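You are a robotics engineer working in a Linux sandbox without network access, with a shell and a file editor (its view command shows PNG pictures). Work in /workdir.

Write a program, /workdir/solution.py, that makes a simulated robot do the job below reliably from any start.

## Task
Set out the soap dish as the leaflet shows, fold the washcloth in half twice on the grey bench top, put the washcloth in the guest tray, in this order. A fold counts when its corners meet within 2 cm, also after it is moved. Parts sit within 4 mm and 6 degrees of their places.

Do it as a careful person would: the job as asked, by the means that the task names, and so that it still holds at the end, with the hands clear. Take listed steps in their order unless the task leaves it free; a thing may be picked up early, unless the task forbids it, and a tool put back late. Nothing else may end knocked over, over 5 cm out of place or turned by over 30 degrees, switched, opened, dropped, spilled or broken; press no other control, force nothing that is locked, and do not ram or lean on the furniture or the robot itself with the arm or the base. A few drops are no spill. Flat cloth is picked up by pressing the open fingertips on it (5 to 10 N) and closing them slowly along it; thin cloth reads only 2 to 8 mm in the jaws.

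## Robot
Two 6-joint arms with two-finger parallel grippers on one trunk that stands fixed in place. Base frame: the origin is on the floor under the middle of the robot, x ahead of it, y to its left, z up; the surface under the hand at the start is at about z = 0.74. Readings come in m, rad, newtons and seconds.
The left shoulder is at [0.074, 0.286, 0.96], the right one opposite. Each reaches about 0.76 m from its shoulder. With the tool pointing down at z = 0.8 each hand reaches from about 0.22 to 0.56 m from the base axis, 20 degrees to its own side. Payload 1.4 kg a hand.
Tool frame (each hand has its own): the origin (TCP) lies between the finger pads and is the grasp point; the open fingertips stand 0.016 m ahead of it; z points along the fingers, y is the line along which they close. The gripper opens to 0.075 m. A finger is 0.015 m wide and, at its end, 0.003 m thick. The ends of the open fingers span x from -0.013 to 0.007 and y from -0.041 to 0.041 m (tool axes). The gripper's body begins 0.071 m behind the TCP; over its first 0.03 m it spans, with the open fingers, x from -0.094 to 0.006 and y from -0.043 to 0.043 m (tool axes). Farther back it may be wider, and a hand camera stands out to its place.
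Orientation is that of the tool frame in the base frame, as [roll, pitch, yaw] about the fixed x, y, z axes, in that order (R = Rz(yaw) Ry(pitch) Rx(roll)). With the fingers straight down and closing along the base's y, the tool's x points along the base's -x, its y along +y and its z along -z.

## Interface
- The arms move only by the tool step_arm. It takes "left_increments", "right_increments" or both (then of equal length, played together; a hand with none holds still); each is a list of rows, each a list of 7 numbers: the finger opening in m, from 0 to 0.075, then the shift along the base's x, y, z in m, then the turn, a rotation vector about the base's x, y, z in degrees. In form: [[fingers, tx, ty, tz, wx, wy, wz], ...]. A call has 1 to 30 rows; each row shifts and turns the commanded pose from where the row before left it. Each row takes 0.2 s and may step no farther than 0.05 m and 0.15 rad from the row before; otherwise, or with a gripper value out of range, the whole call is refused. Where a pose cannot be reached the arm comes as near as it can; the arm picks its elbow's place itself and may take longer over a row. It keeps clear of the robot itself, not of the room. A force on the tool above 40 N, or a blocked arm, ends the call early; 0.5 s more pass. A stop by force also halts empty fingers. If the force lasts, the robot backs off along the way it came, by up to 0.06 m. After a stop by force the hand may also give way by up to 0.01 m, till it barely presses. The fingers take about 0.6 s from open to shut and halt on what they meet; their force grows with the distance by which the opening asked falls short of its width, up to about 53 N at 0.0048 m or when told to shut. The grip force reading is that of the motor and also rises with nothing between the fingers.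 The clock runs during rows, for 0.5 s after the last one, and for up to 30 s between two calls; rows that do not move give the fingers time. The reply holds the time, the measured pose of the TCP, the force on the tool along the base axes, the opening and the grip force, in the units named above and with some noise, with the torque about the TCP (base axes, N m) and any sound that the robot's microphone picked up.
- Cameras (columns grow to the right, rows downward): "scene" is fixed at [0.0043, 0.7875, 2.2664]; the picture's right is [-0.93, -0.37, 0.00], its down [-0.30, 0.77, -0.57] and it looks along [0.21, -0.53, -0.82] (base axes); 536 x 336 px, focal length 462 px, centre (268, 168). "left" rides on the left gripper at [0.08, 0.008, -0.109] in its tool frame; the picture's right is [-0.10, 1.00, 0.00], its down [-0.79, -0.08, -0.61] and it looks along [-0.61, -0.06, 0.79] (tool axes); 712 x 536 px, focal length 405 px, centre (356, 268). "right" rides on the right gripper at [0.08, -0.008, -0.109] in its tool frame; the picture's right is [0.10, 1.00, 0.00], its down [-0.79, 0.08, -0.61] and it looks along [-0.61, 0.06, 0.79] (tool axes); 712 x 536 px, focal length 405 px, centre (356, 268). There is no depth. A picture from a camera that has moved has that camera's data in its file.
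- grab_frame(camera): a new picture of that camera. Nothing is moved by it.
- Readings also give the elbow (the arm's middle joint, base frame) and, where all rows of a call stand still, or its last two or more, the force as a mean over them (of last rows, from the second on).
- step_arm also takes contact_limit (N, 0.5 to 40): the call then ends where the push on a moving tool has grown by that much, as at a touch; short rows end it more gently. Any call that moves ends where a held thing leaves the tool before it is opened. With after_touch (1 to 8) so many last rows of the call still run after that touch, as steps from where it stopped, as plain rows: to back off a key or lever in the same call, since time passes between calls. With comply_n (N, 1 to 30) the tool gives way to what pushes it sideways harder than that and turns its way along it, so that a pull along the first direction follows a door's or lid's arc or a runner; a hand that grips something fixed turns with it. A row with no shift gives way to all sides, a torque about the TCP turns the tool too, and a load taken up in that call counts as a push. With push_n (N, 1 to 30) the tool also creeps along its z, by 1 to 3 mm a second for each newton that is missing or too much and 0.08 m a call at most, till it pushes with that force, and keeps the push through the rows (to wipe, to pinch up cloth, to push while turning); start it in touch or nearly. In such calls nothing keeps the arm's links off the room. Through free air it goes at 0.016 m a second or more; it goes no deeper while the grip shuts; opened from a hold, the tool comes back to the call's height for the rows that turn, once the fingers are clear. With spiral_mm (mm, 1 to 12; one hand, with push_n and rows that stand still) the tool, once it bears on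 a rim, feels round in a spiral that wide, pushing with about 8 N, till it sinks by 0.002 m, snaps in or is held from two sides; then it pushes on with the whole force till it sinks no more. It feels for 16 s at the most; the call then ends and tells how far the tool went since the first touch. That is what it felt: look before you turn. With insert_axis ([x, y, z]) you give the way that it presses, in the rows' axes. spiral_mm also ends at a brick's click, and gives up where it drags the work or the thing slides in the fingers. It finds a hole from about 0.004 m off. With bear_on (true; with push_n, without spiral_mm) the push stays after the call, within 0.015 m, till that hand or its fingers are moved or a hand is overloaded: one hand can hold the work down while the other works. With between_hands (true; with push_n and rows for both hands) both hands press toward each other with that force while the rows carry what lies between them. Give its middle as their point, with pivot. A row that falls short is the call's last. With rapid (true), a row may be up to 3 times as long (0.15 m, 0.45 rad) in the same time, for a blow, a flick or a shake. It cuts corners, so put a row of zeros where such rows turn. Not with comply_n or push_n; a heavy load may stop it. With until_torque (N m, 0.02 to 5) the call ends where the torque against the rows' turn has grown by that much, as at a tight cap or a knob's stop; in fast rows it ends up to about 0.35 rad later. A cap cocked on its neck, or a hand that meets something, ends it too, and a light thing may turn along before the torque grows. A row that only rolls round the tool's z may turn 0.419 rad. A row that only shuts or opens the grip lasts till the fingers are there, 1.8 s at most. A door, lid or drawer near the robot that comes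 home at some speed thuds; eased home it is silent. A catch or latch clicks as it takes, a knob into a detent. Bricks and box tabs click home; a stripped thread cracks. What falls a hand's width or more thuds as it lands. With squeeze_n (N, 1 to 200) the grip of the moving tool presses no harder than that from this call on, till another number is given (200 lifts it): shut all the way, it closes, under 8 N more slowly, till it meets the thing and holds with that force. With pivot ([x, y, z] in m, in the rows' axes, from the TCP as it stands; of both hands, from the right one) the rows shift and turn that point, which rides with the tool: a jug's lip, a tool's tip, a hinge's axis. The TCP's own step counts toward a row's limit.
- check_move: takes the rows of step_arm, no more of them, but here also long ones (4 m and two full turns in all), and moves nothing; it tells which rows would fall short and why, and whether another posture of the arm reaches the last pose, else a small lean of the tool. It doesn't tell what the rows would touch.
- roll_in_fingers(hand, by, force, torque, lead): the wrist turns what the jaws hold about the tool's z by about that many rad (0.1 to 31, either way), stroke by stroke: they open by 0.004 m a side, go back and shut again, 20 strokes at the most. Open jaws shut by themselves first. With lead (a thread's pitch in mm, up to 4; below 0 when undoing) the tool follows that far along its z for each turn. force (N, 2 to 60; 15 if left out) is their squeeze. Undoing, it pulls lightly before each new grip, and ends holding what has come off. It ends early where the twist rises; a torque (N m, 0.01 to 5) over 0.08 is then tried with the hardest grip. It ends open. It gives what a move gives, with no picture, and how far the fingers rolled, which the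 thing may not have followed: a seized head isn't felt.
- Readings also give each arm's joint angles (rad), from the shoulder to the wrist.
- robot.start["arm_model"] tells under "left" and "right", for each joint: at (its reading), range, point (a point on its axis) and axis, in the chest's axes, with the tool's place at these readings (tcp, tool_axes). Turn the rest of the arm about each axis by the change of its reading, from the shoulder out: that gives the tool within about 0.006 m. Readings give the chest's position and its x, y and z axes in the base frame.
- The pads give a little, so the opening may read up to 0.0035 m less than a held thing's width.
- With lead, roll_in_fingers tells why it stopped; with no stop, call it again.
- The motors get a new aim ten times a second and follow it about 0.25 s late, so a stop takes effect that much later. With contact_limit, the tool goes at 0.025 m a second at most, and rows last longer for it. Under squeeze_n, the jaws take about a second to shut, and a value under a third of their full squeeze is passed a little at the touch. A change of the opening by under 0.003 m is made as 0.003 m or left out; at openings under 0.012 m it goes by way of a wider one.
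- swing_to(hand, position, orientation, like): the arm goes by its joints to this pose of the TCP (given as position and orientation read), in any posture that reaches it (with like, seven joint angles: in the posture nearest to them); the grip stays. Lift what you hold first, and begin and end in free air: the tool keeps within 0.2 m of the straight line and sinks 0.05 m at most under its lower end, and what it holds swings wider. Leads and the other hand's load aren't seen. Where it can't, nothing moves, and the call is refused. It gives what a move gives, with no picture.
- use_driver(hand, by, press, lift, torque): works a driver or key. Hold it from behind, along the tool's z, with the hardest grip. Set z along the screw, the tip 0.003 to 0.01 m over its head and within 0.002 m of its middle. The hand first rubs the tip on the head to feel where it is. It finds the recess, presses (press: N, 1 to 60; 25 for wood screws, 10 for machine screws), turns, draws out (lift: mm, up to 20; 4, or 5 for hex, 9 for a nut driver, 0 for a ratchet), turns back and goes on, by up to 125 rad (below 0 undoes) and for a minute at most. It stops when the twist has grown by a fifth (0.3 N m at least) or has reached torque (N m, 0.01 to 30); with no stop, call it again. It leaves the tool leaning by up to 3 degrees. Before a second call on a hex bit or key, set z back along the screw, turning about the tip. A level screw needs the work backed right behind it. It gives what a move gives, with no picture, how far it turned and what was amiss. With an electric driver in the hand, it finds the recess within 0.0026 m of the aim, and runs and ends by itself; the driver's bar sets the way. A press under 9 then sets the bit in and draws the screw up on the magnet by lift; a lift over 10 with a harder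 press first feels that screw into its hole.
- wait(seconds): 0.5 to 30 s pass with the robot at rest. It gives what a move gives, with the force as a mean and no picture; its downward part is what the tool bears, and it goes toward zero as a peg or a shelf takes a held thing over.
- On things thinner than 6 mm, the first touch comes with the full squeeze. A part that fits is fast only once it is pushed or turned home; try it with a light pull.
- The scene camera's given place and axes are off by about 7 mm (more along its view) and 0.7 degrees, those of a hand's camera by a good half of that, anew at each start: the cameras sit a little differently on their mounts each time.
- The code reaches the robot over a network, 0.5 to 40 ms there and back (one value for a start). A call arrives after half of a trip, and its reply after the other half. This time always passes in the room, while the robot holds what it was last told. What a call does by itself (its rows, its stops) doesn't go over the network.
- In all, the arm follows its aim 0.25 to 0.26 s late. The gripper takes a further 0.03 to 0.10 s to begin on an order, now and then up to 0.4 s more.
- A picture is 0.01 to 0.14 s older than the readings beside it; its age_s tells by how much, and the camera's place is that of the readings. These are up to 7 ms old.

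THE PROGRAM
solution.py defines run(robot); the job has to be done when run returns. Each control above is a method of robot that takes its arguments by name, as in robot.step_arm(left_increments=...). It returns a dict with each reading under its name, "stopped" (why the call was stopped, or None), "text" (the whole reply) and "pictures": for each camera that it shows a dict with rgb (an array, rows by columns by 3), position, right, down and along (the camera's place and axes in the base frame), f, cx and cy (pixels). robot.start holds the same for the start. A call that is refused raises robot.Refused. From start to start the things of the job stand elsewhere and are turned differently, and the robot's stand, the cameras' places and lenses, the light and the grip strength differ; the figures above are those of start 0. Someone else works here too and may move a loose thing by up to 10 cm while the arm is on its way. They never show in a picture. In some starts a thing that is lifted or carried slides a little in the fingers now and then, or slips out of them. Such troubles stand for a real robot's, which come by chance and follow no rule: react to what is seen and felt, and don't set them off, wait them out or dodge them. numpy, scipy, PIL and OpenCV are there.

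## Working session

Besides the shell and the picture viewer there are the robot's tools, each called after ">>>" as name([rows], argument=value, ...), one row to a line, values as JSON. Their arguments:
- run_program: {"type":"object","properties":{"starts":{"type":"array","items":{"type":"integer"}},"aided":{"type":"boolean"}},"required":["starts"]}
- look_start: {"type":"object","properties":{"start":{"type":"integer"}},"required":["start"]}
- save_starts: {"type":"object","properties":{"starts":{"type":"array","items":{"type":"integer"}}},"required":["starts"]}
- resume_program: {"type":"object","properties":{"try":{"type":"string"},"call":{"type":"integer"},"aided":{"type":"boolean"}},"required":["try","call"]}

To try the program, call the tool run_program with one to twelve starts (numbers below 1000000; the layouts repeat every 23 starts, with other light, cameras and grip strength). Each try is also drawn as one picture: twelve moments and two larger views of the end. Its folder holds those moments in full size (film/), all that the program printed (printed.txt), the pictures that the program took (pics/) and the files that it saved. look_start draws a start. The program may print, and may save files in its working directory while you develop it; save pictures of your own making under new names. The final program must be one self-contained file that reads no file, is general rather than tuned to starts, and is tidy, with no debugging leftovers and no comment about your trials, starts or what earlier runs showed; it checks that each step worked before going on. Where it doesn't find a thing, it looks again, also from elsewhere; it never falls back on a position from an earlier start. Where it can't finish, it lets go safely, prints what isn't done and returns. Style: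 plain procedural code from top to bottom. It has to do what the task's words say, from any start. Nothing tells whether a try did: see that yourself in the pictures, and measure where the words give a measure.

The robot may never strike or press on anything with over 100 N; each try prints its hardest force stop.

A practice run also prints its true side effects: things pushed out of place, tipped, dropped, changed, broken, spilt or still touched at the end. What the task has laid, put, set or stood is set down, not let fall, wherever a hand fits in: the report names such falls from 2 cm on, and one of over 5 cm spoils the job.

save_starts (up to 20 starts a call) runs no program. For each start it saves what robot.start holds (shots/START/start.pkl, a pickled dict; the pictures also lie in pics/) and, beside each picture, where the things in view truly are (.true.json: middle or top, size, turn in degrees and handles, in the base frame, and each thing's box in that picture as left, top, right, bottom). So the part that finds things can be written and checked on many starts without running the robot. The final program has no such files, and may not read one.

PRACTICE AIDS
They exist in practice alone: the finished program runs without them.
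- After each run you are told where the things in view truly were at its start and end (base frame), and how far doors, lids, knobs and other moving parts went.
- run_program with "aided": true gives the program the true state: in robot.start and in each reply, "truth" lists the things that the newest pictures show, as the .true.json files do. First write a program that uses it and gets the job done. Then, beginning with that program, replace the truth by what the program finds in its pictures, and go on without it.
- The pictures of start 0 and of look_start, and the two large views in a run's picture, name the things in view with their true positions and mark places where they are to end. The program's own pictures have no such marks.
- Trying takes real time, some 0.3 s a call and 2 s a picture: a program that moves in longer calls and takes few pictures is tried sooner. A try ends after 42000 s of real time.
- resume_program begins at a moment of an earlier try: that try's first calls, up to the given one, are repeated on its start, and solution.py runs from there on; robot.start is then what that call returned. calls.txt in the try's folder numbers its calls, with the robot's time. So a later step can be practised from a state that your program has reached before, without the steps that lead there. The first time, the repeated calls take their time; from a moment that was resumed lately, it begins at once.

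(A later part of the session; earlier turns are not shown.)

```bash
cd /workdir; ls; wc -l src/*.py dev/hooks.py dev/e13.py
```

```text
__pycache__
dev
pics
runs
shots
solution.py
src
src_before_031
src_before_032
start0
view
   416 src/10_arm.py
   483 src/20_see.py
   183 src/30_survey.py
   538 src/40_parts.py
   651 src/50_cloth.py
    52 src/60_job.py
   101 dev/hooks.py
    76 dev/e13.py
  2500 total
```

```bash
cd /workdir; cat src/50_cloth.py
```

```text
# ------------------------------------------------------------------ seeing the cloth

SIDE = 0.272    # of the cloth when it lies flat
FINE = 0.001    # cell of its outline

# By the number of its folds: the size of the cloth's outline; how far that size, its sides and its corners
# may be off; and the level of its edge.
FOLDED_SIZE = np.array([(0.275, 0.275), (0.139, 0.281), (0.138, 0.142)])
FOLDED_PLAY = np.array([(0.011, 0.011, 0.008, 0.011), (0.008, 0.013, 0.013, 0.014), (0.011, 0.011, 0.011, 0.014)])
EDGE_LEVEL = (0.002, 0.006, 0.012)


def cloth_outline(views, middle, level=0.002, span=0.3):
    """The outline of the green patch near middle that all the views agree on: points 1 mm apart,
    anticlockwise, and for each whether it is the cloth's own edge and not that of a view."""
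    grid = grid_over(middle[:2] - span, middle[:2] + span, FINE)
    green, seen = np.ones(grid.shape[:2], bool), np.zeros(grid.shape[:2], bool)
    for view in views:
        view = view | {"blind": ndimage.maximum_filter(view["blind"], 15)}
        tone, shown = from_above(view, cv2.blur(shade(view, GREEN), (3, 3)), BENCH_Z + level, grid)
        green &= (tone > 0.27) | (shown == 0)
        seen |= shown > 0
    mask = cv2.morphologyEx((green & seen).astype(np.uint8), cv2.MORPH_CLOSE, np.ones((3, 3)))
    _, labels, stats, centres = cv2.connectedComponentsWithStats(cv2.morphologyEx(mask, cv2.MORPH_OPEN, np.ones((3, 3))))
    pieces = (stats[:, cv2.CC_STAT_AREA] > 800) & (np.linalg.norm(centres * FINE - span, axis=1) < 0.2)
    mask = (pieces[labels] & (labels > 0)).astype(np.uint8)
    if not mask.any():
        return None
    mask |= cv2.fillConvexPoly(0 * mask, cv2.convexHull(cv2.findNonZero(mask)), 1) & ~seen
    contour = max(cv2.findContours(mask, cv2.RETR_EXTERNAL, cv2.CHAIN_APPROX_NONE)[0], key=cv2.contourArea)
    if cv2.contourArea(contour) * FINE ** 2 < 0.004:
        return None
    columns, rows = contour[::-1 if cv2.contourArea(contour, True) > 0 else 1, 0].T
    points = ndimage.gaussian_filter1d(grid[rows, columns], 1.0, axis=0, mode="wrap")
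    along = np.cumsum(np.linalg.norm(points - np.roll(points, 1, 0), axis=1))
    even = np.searchsorted(along, np.arange(0, along[-1], FINE))
    sure = ndimage.minimum_filter(seen, 7, mode="constant")[rows, columns]
    return {"points": points[even], "sure": sure[even], "area": cv2.contourArea(contour) * FINE ** 2,
            "middle": np.r_[(points.min(0) + points.max(0)) / 2, BENCH_Z]}


def grip_points(outline):
    """The outline's corners, and some places between them: for each its place, its heading into the cloth,
    and how unlike a square's corner it is."""
    points = outline["points"] @ [1, 1j]
    legs = {count: (np.roll(points, -count) - points, np.roll(points, count) - points) for count in (12, 32)}
    near, far = (np.angle(behind / (ahead + 1e-9)) % (2 * np.pi) for ahead, behind in legs.values())
    costs = (np.maximum(near - 95 * DEG, 0) / (15 * DEG)) ** 2 + ((far - 90 * DEG) / (25 * DEG)) ** 2
    sharp = (near + far == ndimage.minimum_filter1d(near + far, 41, mode="wrap")) & (np.maximum(near, far) < 135 * DEG)
    blunt = (np.arange(len(points)) % 30 == 0) & (far < 190 * DEG) & ~ndimage.maximum_filter1d(sharp, 41, mode="wrap")
    usable = ndimage.minimum_filter1d(outline["sure"], 25, mode="wrap") & (bench_margin(outline["points"]) > -0.005)
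    return [{"place": np.r_[outline["points"][i], BENCH_Z], "inwards": np.angle(legs[32][0][i]) + far[i] / 2,
             "cost": min(costs[i], 10) if sharp[i] else 12} for i in np.flatnonzero((sharp | blunt) & usable)]


def box_of(outline, yaw=0.0):
    """The four straight sides that follow an outline, as a box whose x axis is near yaw: its pose, size and
    corners (near right, far right, far left, near left), and how far the outline strays from it."""
    points = outline["points"]
    angle = cv2.minAreaRect((points * 1000).astype(np.float32))[2] * DEG
    axes = yaw_matrix(yaw + wrap(angle - yaw, np.pi / 2))[:2, :2]
    local = points @ axes
    low, high = local.min(0), local.max(0)
    lines = {}
    for axis in (0, 1):
        inner = outline["sure"] & (abs(local[:, 1 - axis] - (low + high)[1 - axis] / 2) < 0.42 * (high - low)[1 - axis])
        for end, edge in ((-1, low[axis]), (1, high[axis])):
            side = local[inner & (abs(local[:, axis] - edge) < 0.25 * (high - low)[axis])]
            lines[axis, end] = np.polyfit(side[:, 1 - axis], side[:, axis], 1) if len(side) > 30 else (0.0, edge)
    corners = []
    for sx, sy in ((-1, -1), (1, -1), (1, 1), (-1, 1)):
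        (a, b), (c, d) = lines[0, sx], lines[1, sy]
        corners.append(axes @ np.linalg.solve([[1, -a], [-c, 1]], [b, d]))
    corners = np.c_[corners, np.full(4, BENCH_Z)]
    along, across = np.array([[-1, 1, 1, -1], [-1, -1, 1, 1]]) @ corners / 2
    both = unit(along) + unit(np.cross(across, UP))
    strays = [abs(cv2.pointPolygonTest(corners[:, :2].astype(np.float32), point, True))
              for point in points[outline["sure"]].tolist()]
    return {"pose": (corners.mean(0), yaw_matrix(np.arctan2(both[1], both[0]))), "corners": corners,
            "size": np.linalg.norm([along, across], axis=1), "stray": max(strays, default=1.0),
            "gaps": np.linalg.norm(points - corners[:, None, :2], axis=2).min(1)}


def lies_folded(box, folds, slack=1.0):
    """Whether a box is that of the cloth with so many neat folds."""
    size = box["size"] if folds == 1 else np.sort(box["size"])
    return (np.r_[abs(size - FOLDED_SIZE[folds]), box["stray"], box["gaps"].max()] < slack * FOLDED_PLAY[folds]).all()


def look_at_cloth(middle, folds):
    """The cloth's outline in pictures from both hands, with the fingers shut and out of the way."""
    for _ in range(3):
        views = []
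        for hand in HANDS:
            ARM[hand]["grip"] = 0.0
            views.append(go_look(hand, np.r_[middle[:2], BENCH_Z], 0.42 - 0.05 * folds, lean=-25 * DEG, above=(5 + 4 * folds) * DEG))
        outline = cloth_outline([view for view in views if view], middle, EDGE_LEVEL[folds])
        if not outline or np.linalg.norm((outline["middle"] - middle)[:2]) < 0.06:
            break
        middle = outline["middle"]
    dbg("BOX", folds, bx(outline and box_of(outline)), outline and outline["area"] / SIDE ** 2, cloth_log(f"look {folds}"))
    return outline


def find_cloth(folds=0):
    """Looks for the cloth where the fixed camera shows it, and then all over the bench."""
    for hand in HANDS:
        park(hand)
    middle = work_place(SIDE / 2)
    rough = cloth_outline([look("scene")], middle, span=0.36)
    for place in ([rough["middle"]] if rough else []) + [middle, middle - 0.15 * Y, middle + 0.15 * Y]:
        outline = look_at_cloth(place, folds)
        if outline:
            return outline
    return None


def work_place(half_width):
    """The middle of the free part of the bench that both hands reach, for a cloth of this half width."""
    position, axes = THINGS["tray"]
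    tray_edge = position[1] + abs(axes[1, :2]) @ SHAPES["tray"]["size"][:2] / 2
    y = min(max(0.02, tray_edge + half_width + 0.04), BENCH["left"] - half_width - 0.03)
    return np.array([max(BENCH["front"] + 0.165, 0.41), y, BENCH_Z])


def fold_place(half_width):
    """Where the middle of a fold is laid down, with the rest of the cloth beyond it."""
    return np.array([max(BENCH["front"] + 0.05, 0.315), work_place(half_width)[1], BENCH_Z])


# ------------------------------------------------------------------ handling the cloth

TRY = {}


def clears_stand(hand, pose):
    """Whether the hand's camera keeps ahead of the robot's own stand, or above it."""
    tcp = chain(hand, joints_for(hand, [pose])[0][0])[0]
    camera = tcp[0] + tcp[1] @ (ARM[hand]["camera"][0] + TIP)
    return camera[0] > 0.2 or camera[2] > 0.885


def pinch_pose(hand, point, yaw, least=10 * DEG):
    """The fingertips' pose for a pinch at this point, leaning as little as the reach allows; or None."""
    for lean in [*np.arange(least, 33 * DEG, 2 * DEG), 4 * DEG]:
        pose = point, tool_axes(yaw, lean)
        if in_reach(hand, [pose, raised(pose, 0.06)], 0.06) and clears_stand(hand, pose):
            return pose
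    return None


def glide(stops, step=0.02, **options):
    """Takes the fingertips through these poses without a halt, tipping the tools where the reach needs it.
    If the call is cut short, they go on from where they are."""
    last, paths = {hand: hand_pose(hand) for hand in stops[0]}, {hand: [] for hand in stops[0]}
    for stop in stops:
        count = 1 + int(max(apart(last[hand], pose, 0.18) for hand, pose in stop.items()) / step)
        for hand, pose in stop.items():
            paths[hand] += [lifted_joints(hand, between(last[hand], pose, (i + 1) / count)) for i in range(count)]
        last = stop
    for _ in range(3):
        if follow(paths, **options):
            break
        reached = sum(np.linalg.norm(path - ARM[hand]["q"], axis=1) for hand, path in paths.items()).argmin()
        paths = {hand: path[reached:] for hand, path in paths.items()}


def shifted(poses, shift):
    return {hand: (pose[0] + shift, pose[1]) for hand, pose in poses.items()}


def holds_cloth(hands):
    return all(ARM[hand]["width"] > 0.001 for hand in hands)


def hover_over(hand, pose, opening, level=0.002, height=0.06):
    """Goes over a place where the cloth is to be pinched, and gives its outline as seen from there."""
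    ARM[hand]["grip"] = opening
    travel(hand, raised(pose, height), 0.84)
    return cloth_outline([still_look(hand)], pose[0], level)


def poise(poses):
    """Brings the fingertips to these poses with care that both stand equally high."""
    move(poses, 0.012)
    for slack in (0.0015, 0.0015, 0.0018, 0.0022, 0.003):
        off = {hand: joints_for(hand, [pose])[0] for hand, pose in poses.items() if apart(hand_pose(hand), pose, 0.12) > slack}
        if off:
            follow(off)


def shut_slowly(hands):
    widths = {hand: min(ARM[hand]["width"], ARM[hand]["grip"]) for hand in hands}
    steps = np.arange(1, 3 + max(max(widths.values()) - 0.012, 0) // 0.004) * 0.004
    return send({hand: still_rows(list(np.where(width - steps > 0.0119, width - steps, 0.0)) + [0.0, 0.0])
                 for hand, width in widths.items()}, squeeze_n=200)


def pinch(poses, thickness=0.003, force=7):
    """Presses the open fingertips on the cloth and closes them slowly along it."""
    poise(shifted(poses, (thickness + 0.007) * UP))
    dbg("over", pinch_log(poses))
    move(shifted(poses, (thickness - 0.002) * UP), 0.005, touching=True)
    for _ in range(3):
        press(poses, force)
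        dbg("pressed", pinch_log(poses))
        if shut_slowly(poses):
            break
    dbg("closed", pinch_log(poses))
    for hand in poses:
        ARM[hand]["grip"] = 0.0
    return holds_cloth(poses)


def release(hands, opening=0.03):
    """Opens the fingers on cloth that lies on something, and draws them back clear of it."""
    for hand in hands:
        ARM[hand]["grip"] = opening
    for _ in range(2):
        if send({hand: still_rows([opening] * 3) for hand in hands}):
            break
    poses = {hand: hand_pose(hand) for hand in hands}
    glide([{hand: (pose[0] + 0.06 * UP - 0.07 * pose[1][:, 2] * [1, 1, 0], pose[1]) for hand, pose in poses.items()}], 0.014)


def drape(ends, way, path):
    """Lays down cloth that hangs from the hands, so that it trails behind them. They go along way to the
    poses ends; path tells how far before and how high over these they pass."""
    stops = [shifted(ends, height * UP - before * way) for before, height in path]
    glide(stops[:1], rest=3)
    dbg("hanging", cloth_log("hanging"), [ps(hand_pose(hand)) for hand in ends])
    glide(stops[1:], 0.015)
    dbg("draped", pinch_log(stops[-1]), cloth_log("draped"))
    held = holds_cloth(ends)
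    release(ends)
    return held


def path_onto_bench(length, thickness):
    """A path for drape that drags the lower edge a good way, so that no corner stays tucked under."""
    return [(length + 0.085, length + 0.022), (length + 0.06, length - 0.008), (length, length - 0.032),
            (0.04, 0.04), (0.0, 0.008 + thickness)]


# ------------------------------------------------------------------ spreading the cloth

def corner_grip(hand, corner, way):
    """How to pinch a corner so that it lies untwisted once the hands have drawn the cloth along way:
    the cost, the pose of the pinch and the hand's last heading; None if out of reach."""
    side = 1 if hand == "left" else -1
    for cost, across in enumerate(np.array([45, 70, -45, 90, 20, 0, -20]) * DEG):   # best across an edge
        twist, last = side * way[0] * across, 90 * DEG + way[0] * (45 * DEG - across)
        inset = 0.022 + 0.003 * abs(np.sin(2 * twist)) - 0.003 * np.sin(twist) ** 2
        point = corner["place"] + inset * heading(corner["inwards"] - 10 * DEG * np.sin(2 * twist))
        pose = last < 120 * DEG and pinch_pose(hand, point, corner["inwards"] + twist)
        if pose:
            return corner["cost"] + 0.3 * cost, pose, -side * np.clip(last, 40 * DEG, 90 * DEG)
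    return None


def choose_corners(outline, tried):
    """The two places of the outline that most likely are the ends of one of the cloth's edges, and the way to
    draw them. tried lists pairs of places that have been taken before, with what that counts against them."""
    points, plans = grip_points(outline), []
    grips = {(hand, i, sign): corner_grip(hand, point, sign * X)
             for hand in HANDS for i, point in enumerate(points) for sign in (-1, 1)}
    for (i, left), (j, right) in permutations(enumerate(points), 2):
        edge = left["place"] - right["place"]
        sign = 1 if np.cross(edge, outline["points"].mean(0) @ np.eye(2, 3) - right["place"])[2] > 0 else -1
        pair = grips["left", i, sign], grips["right", j, sign]
        if all(pair) and 0.16 < np.linalg.norm(edge) < SIDE + 0.025 and unit(edge)[1] > 0.4:
            cost = pair[0][0] + pair[1][0] - np.linalg.norm(edge) / 0.03 - 5 * unit(edge)[1] + sign
            cost += sum(blame for *ends, blame in tried if np.linalg.norm(np.array(ends) - [left["place"], right["place"]]) < 0.05)
            plans.append((cost, {"left": left, "right": right}, sign * X))
    dbg("corners", [(c["place"][:2].round(3).tolist(), round(c["inwards"] / DEG), round(float(c["cost"]), 1)) for c in points if c["cost"] < 12])
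    dbg("pairs", [(round(float(p[0]), 1), p[1]["left"]["place"][:2].round(3).tolist(), p[1]["right"]["place"][:2].round(3).tolist(), int(p[2][0])) for p in sorted(plans, key=lambda p: p[0])[:3]])
    return min(plans, key=lambda plan: plan[0])[1:] if plans else None


def pinch_corner(hand, corner, way):
    """Goes over a corner, chooses the pinch anew from what shows there, and lifts the corner a little.
    Gives the hand's heading for laying it down, or None."""
    grip = corner_grip(hand, corner, way)
    for _ in range(3):
        outline = hover_over(hand, grip[1], 0.03)
< truncated lines 288-332 >
...] - hand_pose("right")[0]) / 2, 0.106)
    glide([{hand: raised(hand_pose(hand), 0.08) for hand in HANDS}, parted(half)])
    while half < 0.165 and holds_cloth(HANDS) and (hand_pose("left")[0] - hand_pose("right")[0])[1] / 2 > half - 0.003:
        half += 0.006
        glide([parted(half)])
        dbg("stretch", half, (hand_pose("left")[0] - hand_pose("right")[0]) / 2)
    if not holds_cloth(HANDS):
        trail_out(max(HANDS, key=lambda hand: ARM[hand]["width"]))
        return places
    ends = parted(half, middle[0] + 0.125 * way[0], BENCH_Z)
    sweep = ((0.28, 0.29), (0.25, 0.24), (0.2, 0.205), (0.08, 0.2))   # combs the lower corners backwards
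    glide([shifted(ends, height * UP - before * way) for before, height in sweep])
    glide([shifted(ends, 0.29 * UP - 0.08 * way)])
    drape(ends, way, [(0.3, 0.29), (0.275, 0.245), (0.22, 0.19), (0.115, 0.085), (0.0, 0.012)])
    return [ends[hand][0] + 0.016 * (way + side * Y) for hand, side in zip(HANDS, (1, -1))]


def shake_out(outline):
    """Lifts the cloth by one corner, so that it falls open, and lays it down on the free part of the bench."""
    grips = [(corner_grip(hand, point, -X), hand, point) for hand in HANDS for point in grip_points(outline)]
    grip, hand, point = min(grips, key=lambda entry: entry[0][0] if entry[0] else np.inf, default=(None,) * 3)
    if grip:
        park(OTHER[hand])
        if pinch_corner(hand, point, -X):
            glide([{hand: raised(hand_pose(hand), 0.32)}])
            trail_out(hand)


def lay_flat(outline, tried):
    """Spreads the cloth till the pictures show it flat. Gives its last outline, and whether it is."""
    for attempt in range(10):
        if not outline or lies_folded(box_of(outline), 0, 1 + 0.1 * attempt):
            return outline, bool(outline)
        choice = choose_corners(outline, tried)
        places = spread(*choice) if choice else shake_out(outline)
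        outline = find_cloth()
        if outline and places:
            tried = tried + [(*places, 1.5 + 20 * max(1 - outline["area"] / SIDE ** 2, 0))]
    return outline, False


# ------------------------------------------------------------------ folding the cloth

def box_near(outline, box):
    """The box as a closer look shows it, if it still lies there."""
    seen = outline and box_of(outline, yaw_of(box["pose"][1]))
    dbg("box near", bx(seen))
    return seen if seen and np.linalg.norm(seen["pose"][0] - box["pose"][0]) < 0.03 else None


def close_view(hand, box):
    """A close picture from one hand that shows all of the box."""
    middle, ARM[hand]["grip"] = box["pose"][0], 0.0
    swing = yaw_of(box["pose"][1]) - bearing(hand, middle)
    return go_look(hand, middle, 0.14 + 0.6 * box["size"].max(), swing, -12 * DEG, above=16 * DEG)


def box_in(view, box, level):
    return view and box_near(cloth_outline([view], box["pose"][0], level), box)


def side_grip(hand, box):
    """The pose for a pinch at the middle of the box's left or right side."""
    side = 1 if hand == "left" else -1
    axes = box["pose"][1]
    point = box["corners"][[2, 3] if hand == "left" else [0, 1]].mean(0) + axes @ [0.0035 + 0.0015 * side, -side * 0.02, 0]
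    return pinch_pose(hand, point, yaw_of(axes) - side * np.pi / 2, 12 * DEG)


def pinch_sides(box, opening):
    poses = {}
    for hand in HANDS:
        pose = side_grip(hand, box)
        seen = pose and box_near(hover_over(hand, pose, opening), box)
        poses[hand] = seen and side_grip(hand, seen)
        if not poses[hand]:
            return None
    dbg("fold 1 at", [ps(p) for p in poses.values()])
    if pinch(poses):
        dbg("pinched", cloth_log("pinched"), look("left") and look("right") and "")
        return poses
    return release(HANDS)


def fold_first(box):
    """Pinches the flat cloth at the middle of both sides, lifts it till the halves hang together, and lays it down."""
    opening = 0.05
    poses = pinch_sides(box, opening)
    if not poses:
        return False
    length = SIDE / 2 - opening / 2 + 0.003
    glide([shifted(poses, (length + 0.025) * UP)])
    half = np.linalg.norm(poses["left"][0] - poses["right"][0]) / 2 + 0.001
    middle = fold_place(SIDE / 2)
    ends = {hand: tipped((middle + side * half * Y, tool_axes(-side * np.pi / 2, 12 * DEG)), X, 30 * DEG)
            for hand, side in zip(HANDS, (1, -1))}
    return drape(ends, -X, path_onto_bench(length, 0.006))


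def slide(hand, grip, frame, goal, thickness):
    """Presses the open fingertips on the cloth and slides it, so that frame comes to goal."""
    ARM[hand]["grip"] = 0.07
    travel(hand, raised(grip, 0.05), 0.84)
    poise({hand: raised(grip, thickness + 0.007)})
    move({hand: raised(grip, thickness - 0.002)}, 0.005, touching=True)
    press([hand], 3)
    held = compose(inverse(frame), raised(grip, hand_pose(hand)[0][2] - grip[0][2]))
    beyond = goal[0] + 0.007 * unit(goal[0] - frame[0]), goal[1]
    count = 2 + int(apart(frame, beyond, 0.1) / 0.008)
    poses = [compose(between(frame, beyond, (i + 1) / count), held) for i in range(count)]
    dbg("slide room", joints_for(hand, poses)[1].min())
    follow({hand: [lifted_joints(hand, pose) for pose in poses]}, push=3)
    back_off(hand, 0.06)


def over_the_edge(box):
    """Slides the strip till its left end stands out over the bench's edge, and gives its box there."""
    for _ in range(5):
        view = close_view("left", box)
        box = box_in(view, box, 0.006)
        if not box:
            return None
        (middle, axes), end, edge = box["pose"], box["corners"][[2, 3]].mean(0), BENCH["left"]
        if end[1] > edge - 0.03:
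            edge = bench_edge([view], 1, edge - 0.025, edge + 0.025, (BENCH["front"] + 0.02, 0.55))
        dbg("overhang", end[1] - edge, edge)
        if 0.02 < end[1] - edge < 0.037 and abs(yaw_of(axes)) < 6 * DEG:
            return box
        goal = flat_pose(fold_place(SIDE / 2)[0] + 0.052, edge + 0.028 - box["size"][1] / 2, BENCH_Z, 0)
        slide("left", (end - 0.065 * axes[:, 1], axes @ tool_axes(-np.pi / 2, 5 * DEG)), box["pose"], goal, 0.006)
        box = box | {"pose": goal}
    return None


def fold_second(box):
    """Takes both layers of the strip's end where it stands out over the edge, and lays it on the other end."""
    box = over_the_edge(box)
    if not box:
        return False
    corners, way = box["corners"], -box["pose"][1][:, 1]
    start, end = (corners[far] + 0.035 * unit(corners[near] - corners[far]) for far, near in ((2, 3), (1, 0)))
    radius = SIDE / 2 - 0.018
    for tilt, lean in product(np.array([55, 50, 45]) * DEG, np.array([10, 15, 20, 25]) * DEG):
        upright = tool_axes(yaw_of(box["pose"][1]), lean)
        grip = tipped((start + 0.018 * way + 0.005 * UP, upright), way, tilt)
        if in_reach("left", [grip, (grip[0] - 0.05 * way, grip[1])], 0.08):
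            break
    dbg("end grip", tilt / DEG, lean / DEG)
    ARM["left"]["grip"] = 0.07
    travel("left", (grip[0] - 0.05 * way + 0.01 * UP, grip[1]), 0.84)
    poise({"left": grip})
    shut_slowly(["left"])
    ARM["left"]["grip"] = 0.0
    dbg("end gripped", look("left") and "", cloth_log("gripped"))
    if ARM["left"]["width"] < 0.0015:
        release(["left"])
        return False
    arc = [(-0.97, 0.25, -45), (-0.5, 0.72, -15), (0, 0.85, 10), (0.5, 0.68, 30), (0.85, 0.38, 45)]
    stops = [((start + end) / 2 + radius * (along * way + height * UP), tilt) for along, height, tilt in arc]
    stops.append((end - (0.018 - TRY["over"]) * way + 0.018 * UP, 50))
    glide([{"left": tipped((point, upright), -way, tilt * DEG)} for point, tilt in stops], 0.013)
    dbg("end down", look("left") and "", cloth_log("down"))
    held = holds_cloth(["left"])
    release(["left"], 0.016)
    return held


def fold_again(outline, folds):
    """Makes the next fold of a cloth that has so many, anew if the fingers miss it. Gives its outline after that."""
    for _ in range(3):
        (fold_first, fold_second)[folds](box_of(outline))
        outline = find_cloth(folds + 1)
        if not outline or not lies_folded(box_of(outline), folds, 1.5):
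            break
    return outline


def fold_twice():
    """Gives the box of the neatly folded cloth, or None. After a fold that comes out askew it begins anew."""
    outline, tried = find_cloth(), []
    for slack in (1.0, 1.0, 1.15, 1.3, 1.5):
        outline, flat = lay_flat(outline, tried)
        checkpoint("flat")
        outline = flat and fold_again(outline, 0)
        if not outline:
            break
        tried = [(*box_of(outline)["corners"][[3, 0]], 12)]   # the ends of the fold are no corners of the cloth
        checkpoint("half")
        if lies_folded(box_of(outline), 1, slack):
            outline = fold_again(outline, 1)
            checkpoint("quarter")
            if outline and lies_folded(box_of(outline), 2, slack):
                return box_of(outline)
    return None


# ------------------------------------------------------------------ bringing the cloth to the tray

def way_in():
    """The middle of the tray's compartment, and the easiest way into it over one of its outer walls."""
    well, axes = compose(THINGS["tray"], flat_pose(0, WELL_Y, TRAY_FLOOR, 0))
    best = bearing("right", well) - 115 * DEG
    return well, heading(max(yaw_of(axes) + np.array([0, 90, 180]) * DEG, key=lambda yaw: np.cos(yaw - best)))


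def turn_to_hand(box):
    """Slides the folded cloth round, so that its box's near side comes to face the right arm."""
    place = work_place(SIDE / 2) + 0.045 * Y
    goal = flat_pose(*place, bearing("right", place) + 10 * DEG)
    if apart(box["pose"], goal) < 0.03:
        return box
    box = box_in(close_view("left", box), box, EDGE_LEVEL[2])
    if box:
        midway = yaw_of(box["pose"][1]) + wrap(yaw_of(goal[1]) - yaw_of(box["pose"][1])) / 2
        grip = compose(box["pose"], (np.zeros(3), tool_axes(bearing("left", place) - midway, 10 * DEG)))
        slide("left", grip, box["pose"], goal, 0.012)
        dbg("turned", layer_log("turned", goal[1][:, 0]))
    return box and box | {"pose": goal}


def held_at(point, inwards, tilt):
    """The right fingertips' pose on the folded cloth's edge, with one finger over the other."""
    return {"right": tipped((point, tool_axes(np.arctan2(-inwards[0], inwards[1]))), inwards, tilt * DEG)}


def take_folded(box):
    """Slides one finger along the bench top under the near side of the box, grips all layers and lifts them."""
    box = box_in(close_view("right", box), box, EDGE_LEVEL[2])
    if not box:
        return False
    inwards, (tilt, depth, opening) = box["pose"][1][:, 0], TRY["take"]
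    outside = (box["corners"][[0, 3]].mean(0) - 0.014 * inwards + 0.002 * UP
               + opening / 2 * (np.cos(tilt * DEG) * inwards + np.sin(tilt * DEG) * UP))
    ARM["right"]["grip"] = opening
    travel("right", held_at(outside - 0.02 * inwards + 0.03 * UP, inwards, tilt)["right"], 0.84)
    poise(held_at(outside + 0.008 * UP, inwards, tilt))
    move(held_at(outside - 0.001 * UP, inwards, tilt), 0.005, touching=True)
    press(["right"], 1.5)
    dbg("on bench", pinch_log(held_at(outside, inwards, tilt)), layer_log("before", inwards))
    under = np.r_[(outside + (0.014 + depth) * inwards)[:2], hand_pose("right")[0][2]]
    move(held_at(under, inwards, tilt), 0.005, touching=True, push=1.5)
    dbg("under", pinch_log(held_at(under, inwards, tilt)), look("right") and "")
    shut_slowly(["right"])
    ARM["right"]["grip"] = 0.0
    dbg("closed", pinch_log(held_at(under, inwards, tilt)), layer_log("gripped", inwards), look("right") and "")
    if ARM["right"]["width"] < 0.0055:
        release(["right"], opening)
        return False
    lift_folded(inwards, tilt)
    return holds_cloth(["right"])


def lift_folded(inwards, tilt):
    start = hand_pose("right")[0]
    glide([held_at(start + 0.045 * UP + 0.005 * inwards, inwards, tilt),
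           held_at(np.r_[(start + 0.05 * inwards)[:2], BENCH_Z + 0.18], inwards, 15)], 0.014)


def lay_folded(middle, way):
    """Lowers the hanging cloth and draws it along way, over the tray's wall, till it lies about this middle."""
    glide([held_at(middle - 0.115 * way + 0.175 * UP, -way, 15)], 0.016, rest=3)
    dbg("at wall", layer_log("hanging", -way))
    end = TRY["end"]
    path = ((-0.1, 0.115, 20), (-0.045, 0.085, TRY["mid"]), (0.005, 0.045, end), (0.045, 0.02, end))
    if TRY["inside"]:
        path = ((-0.075, 0.165, 15), (-0.07, 0.11, 20), (-0.02, 0.08, TRY["mid"]), (0.02, 0.045, end), (0.052, 0.02, end))
    stops = [held_at(middle + along * way + up * UP, -way, tilt) for along, up, tilt in path]
    glide(stops, 0.011)
    dbg("in", pinch_log(stops[-1]), layer_log("laid", -way))


def cloth_at_tray():
    """The cloth's outline, if it lies in the tray's compartment or half over its wall."""
    well, ARM["right"]["grip"] = way_in()[0], 0.0
    views = [go_look("right", well, 0.28, swing, -15 * DEG, above=16 * DEG) for swing in (-0.4, 0.4)]
    found = measure(views[0], "tray", THINGS["tray"], 0.12)
    note_tray(found["pose"] if found else THINGS["tray"])
    well = way_in()[0]
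    outline = cloth_outline([view for view in views if view], well, TRAY_FLOOR + EDGE_LEVEL[2], 0.17)
    dbg("BOX tray", bx(outline and box_of(outline)), "well", well, outline and overhang(outline), cloth_log("tray"))
    return outline if outline and np.linalg.norm(outline["middle"] - well) < 0.11 else None


def overhang(outline):
    """How far the cloth stands out of the tray's compartment."""
    return abs((outline["points"] - way_in()[0][:2]) @ THINGS["tray"][1][:2, :2]).max() - WELL / 2


def draw_in(outline):
    """Slides cloth that lies partly on the tray's wall to the middle of the compartment."""
    well = way_in()[0]
    shift = (well - outline["middle"]) * [1, 1, 0]
    point = well - shift + 0.045 * unit(shift)
    yaw = bearing("right", point)
    grip = pinch_pose("right", point, yaw + wrap(np.arctan2(shift[1], shift[0]) - yaw, np.pi), 5 * DEG)
    if grip:
        slide("right", grip, (point, LEVEL), (point + shift, LEVEL), 0.012)


def put_in_tray(box):
    """Brings the folded cloth into the tray. Gives its outline there, or None if it lost its shape on the way."""
    box = box | {"pose": compose(box["pose"], flat_pose(0, 0, 0, -np.pi / 2 * (TRY["side"] - 1)))}
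    for _ in range(4):
        box = turn_to_hand(box) or box
        find_tray_with("right")
        if take_folded(box):
            lay_folded(*way_in())
            release(["right"], TRY["release"])
            outline = cloth_at_tray()
            for _ in range(2):
                if outline and overhang(outline) > 0.003:
                    draw_in(outline)
                    outline = cloth_at_tray()
            if outline:
                return outline
        outline = find_cloth(2)
        box = outline and box_of(outline, yaw_of(box["pose"][1]))
        if not box or not lies_folded(box, 2, 1.5):
            break
    return None
```

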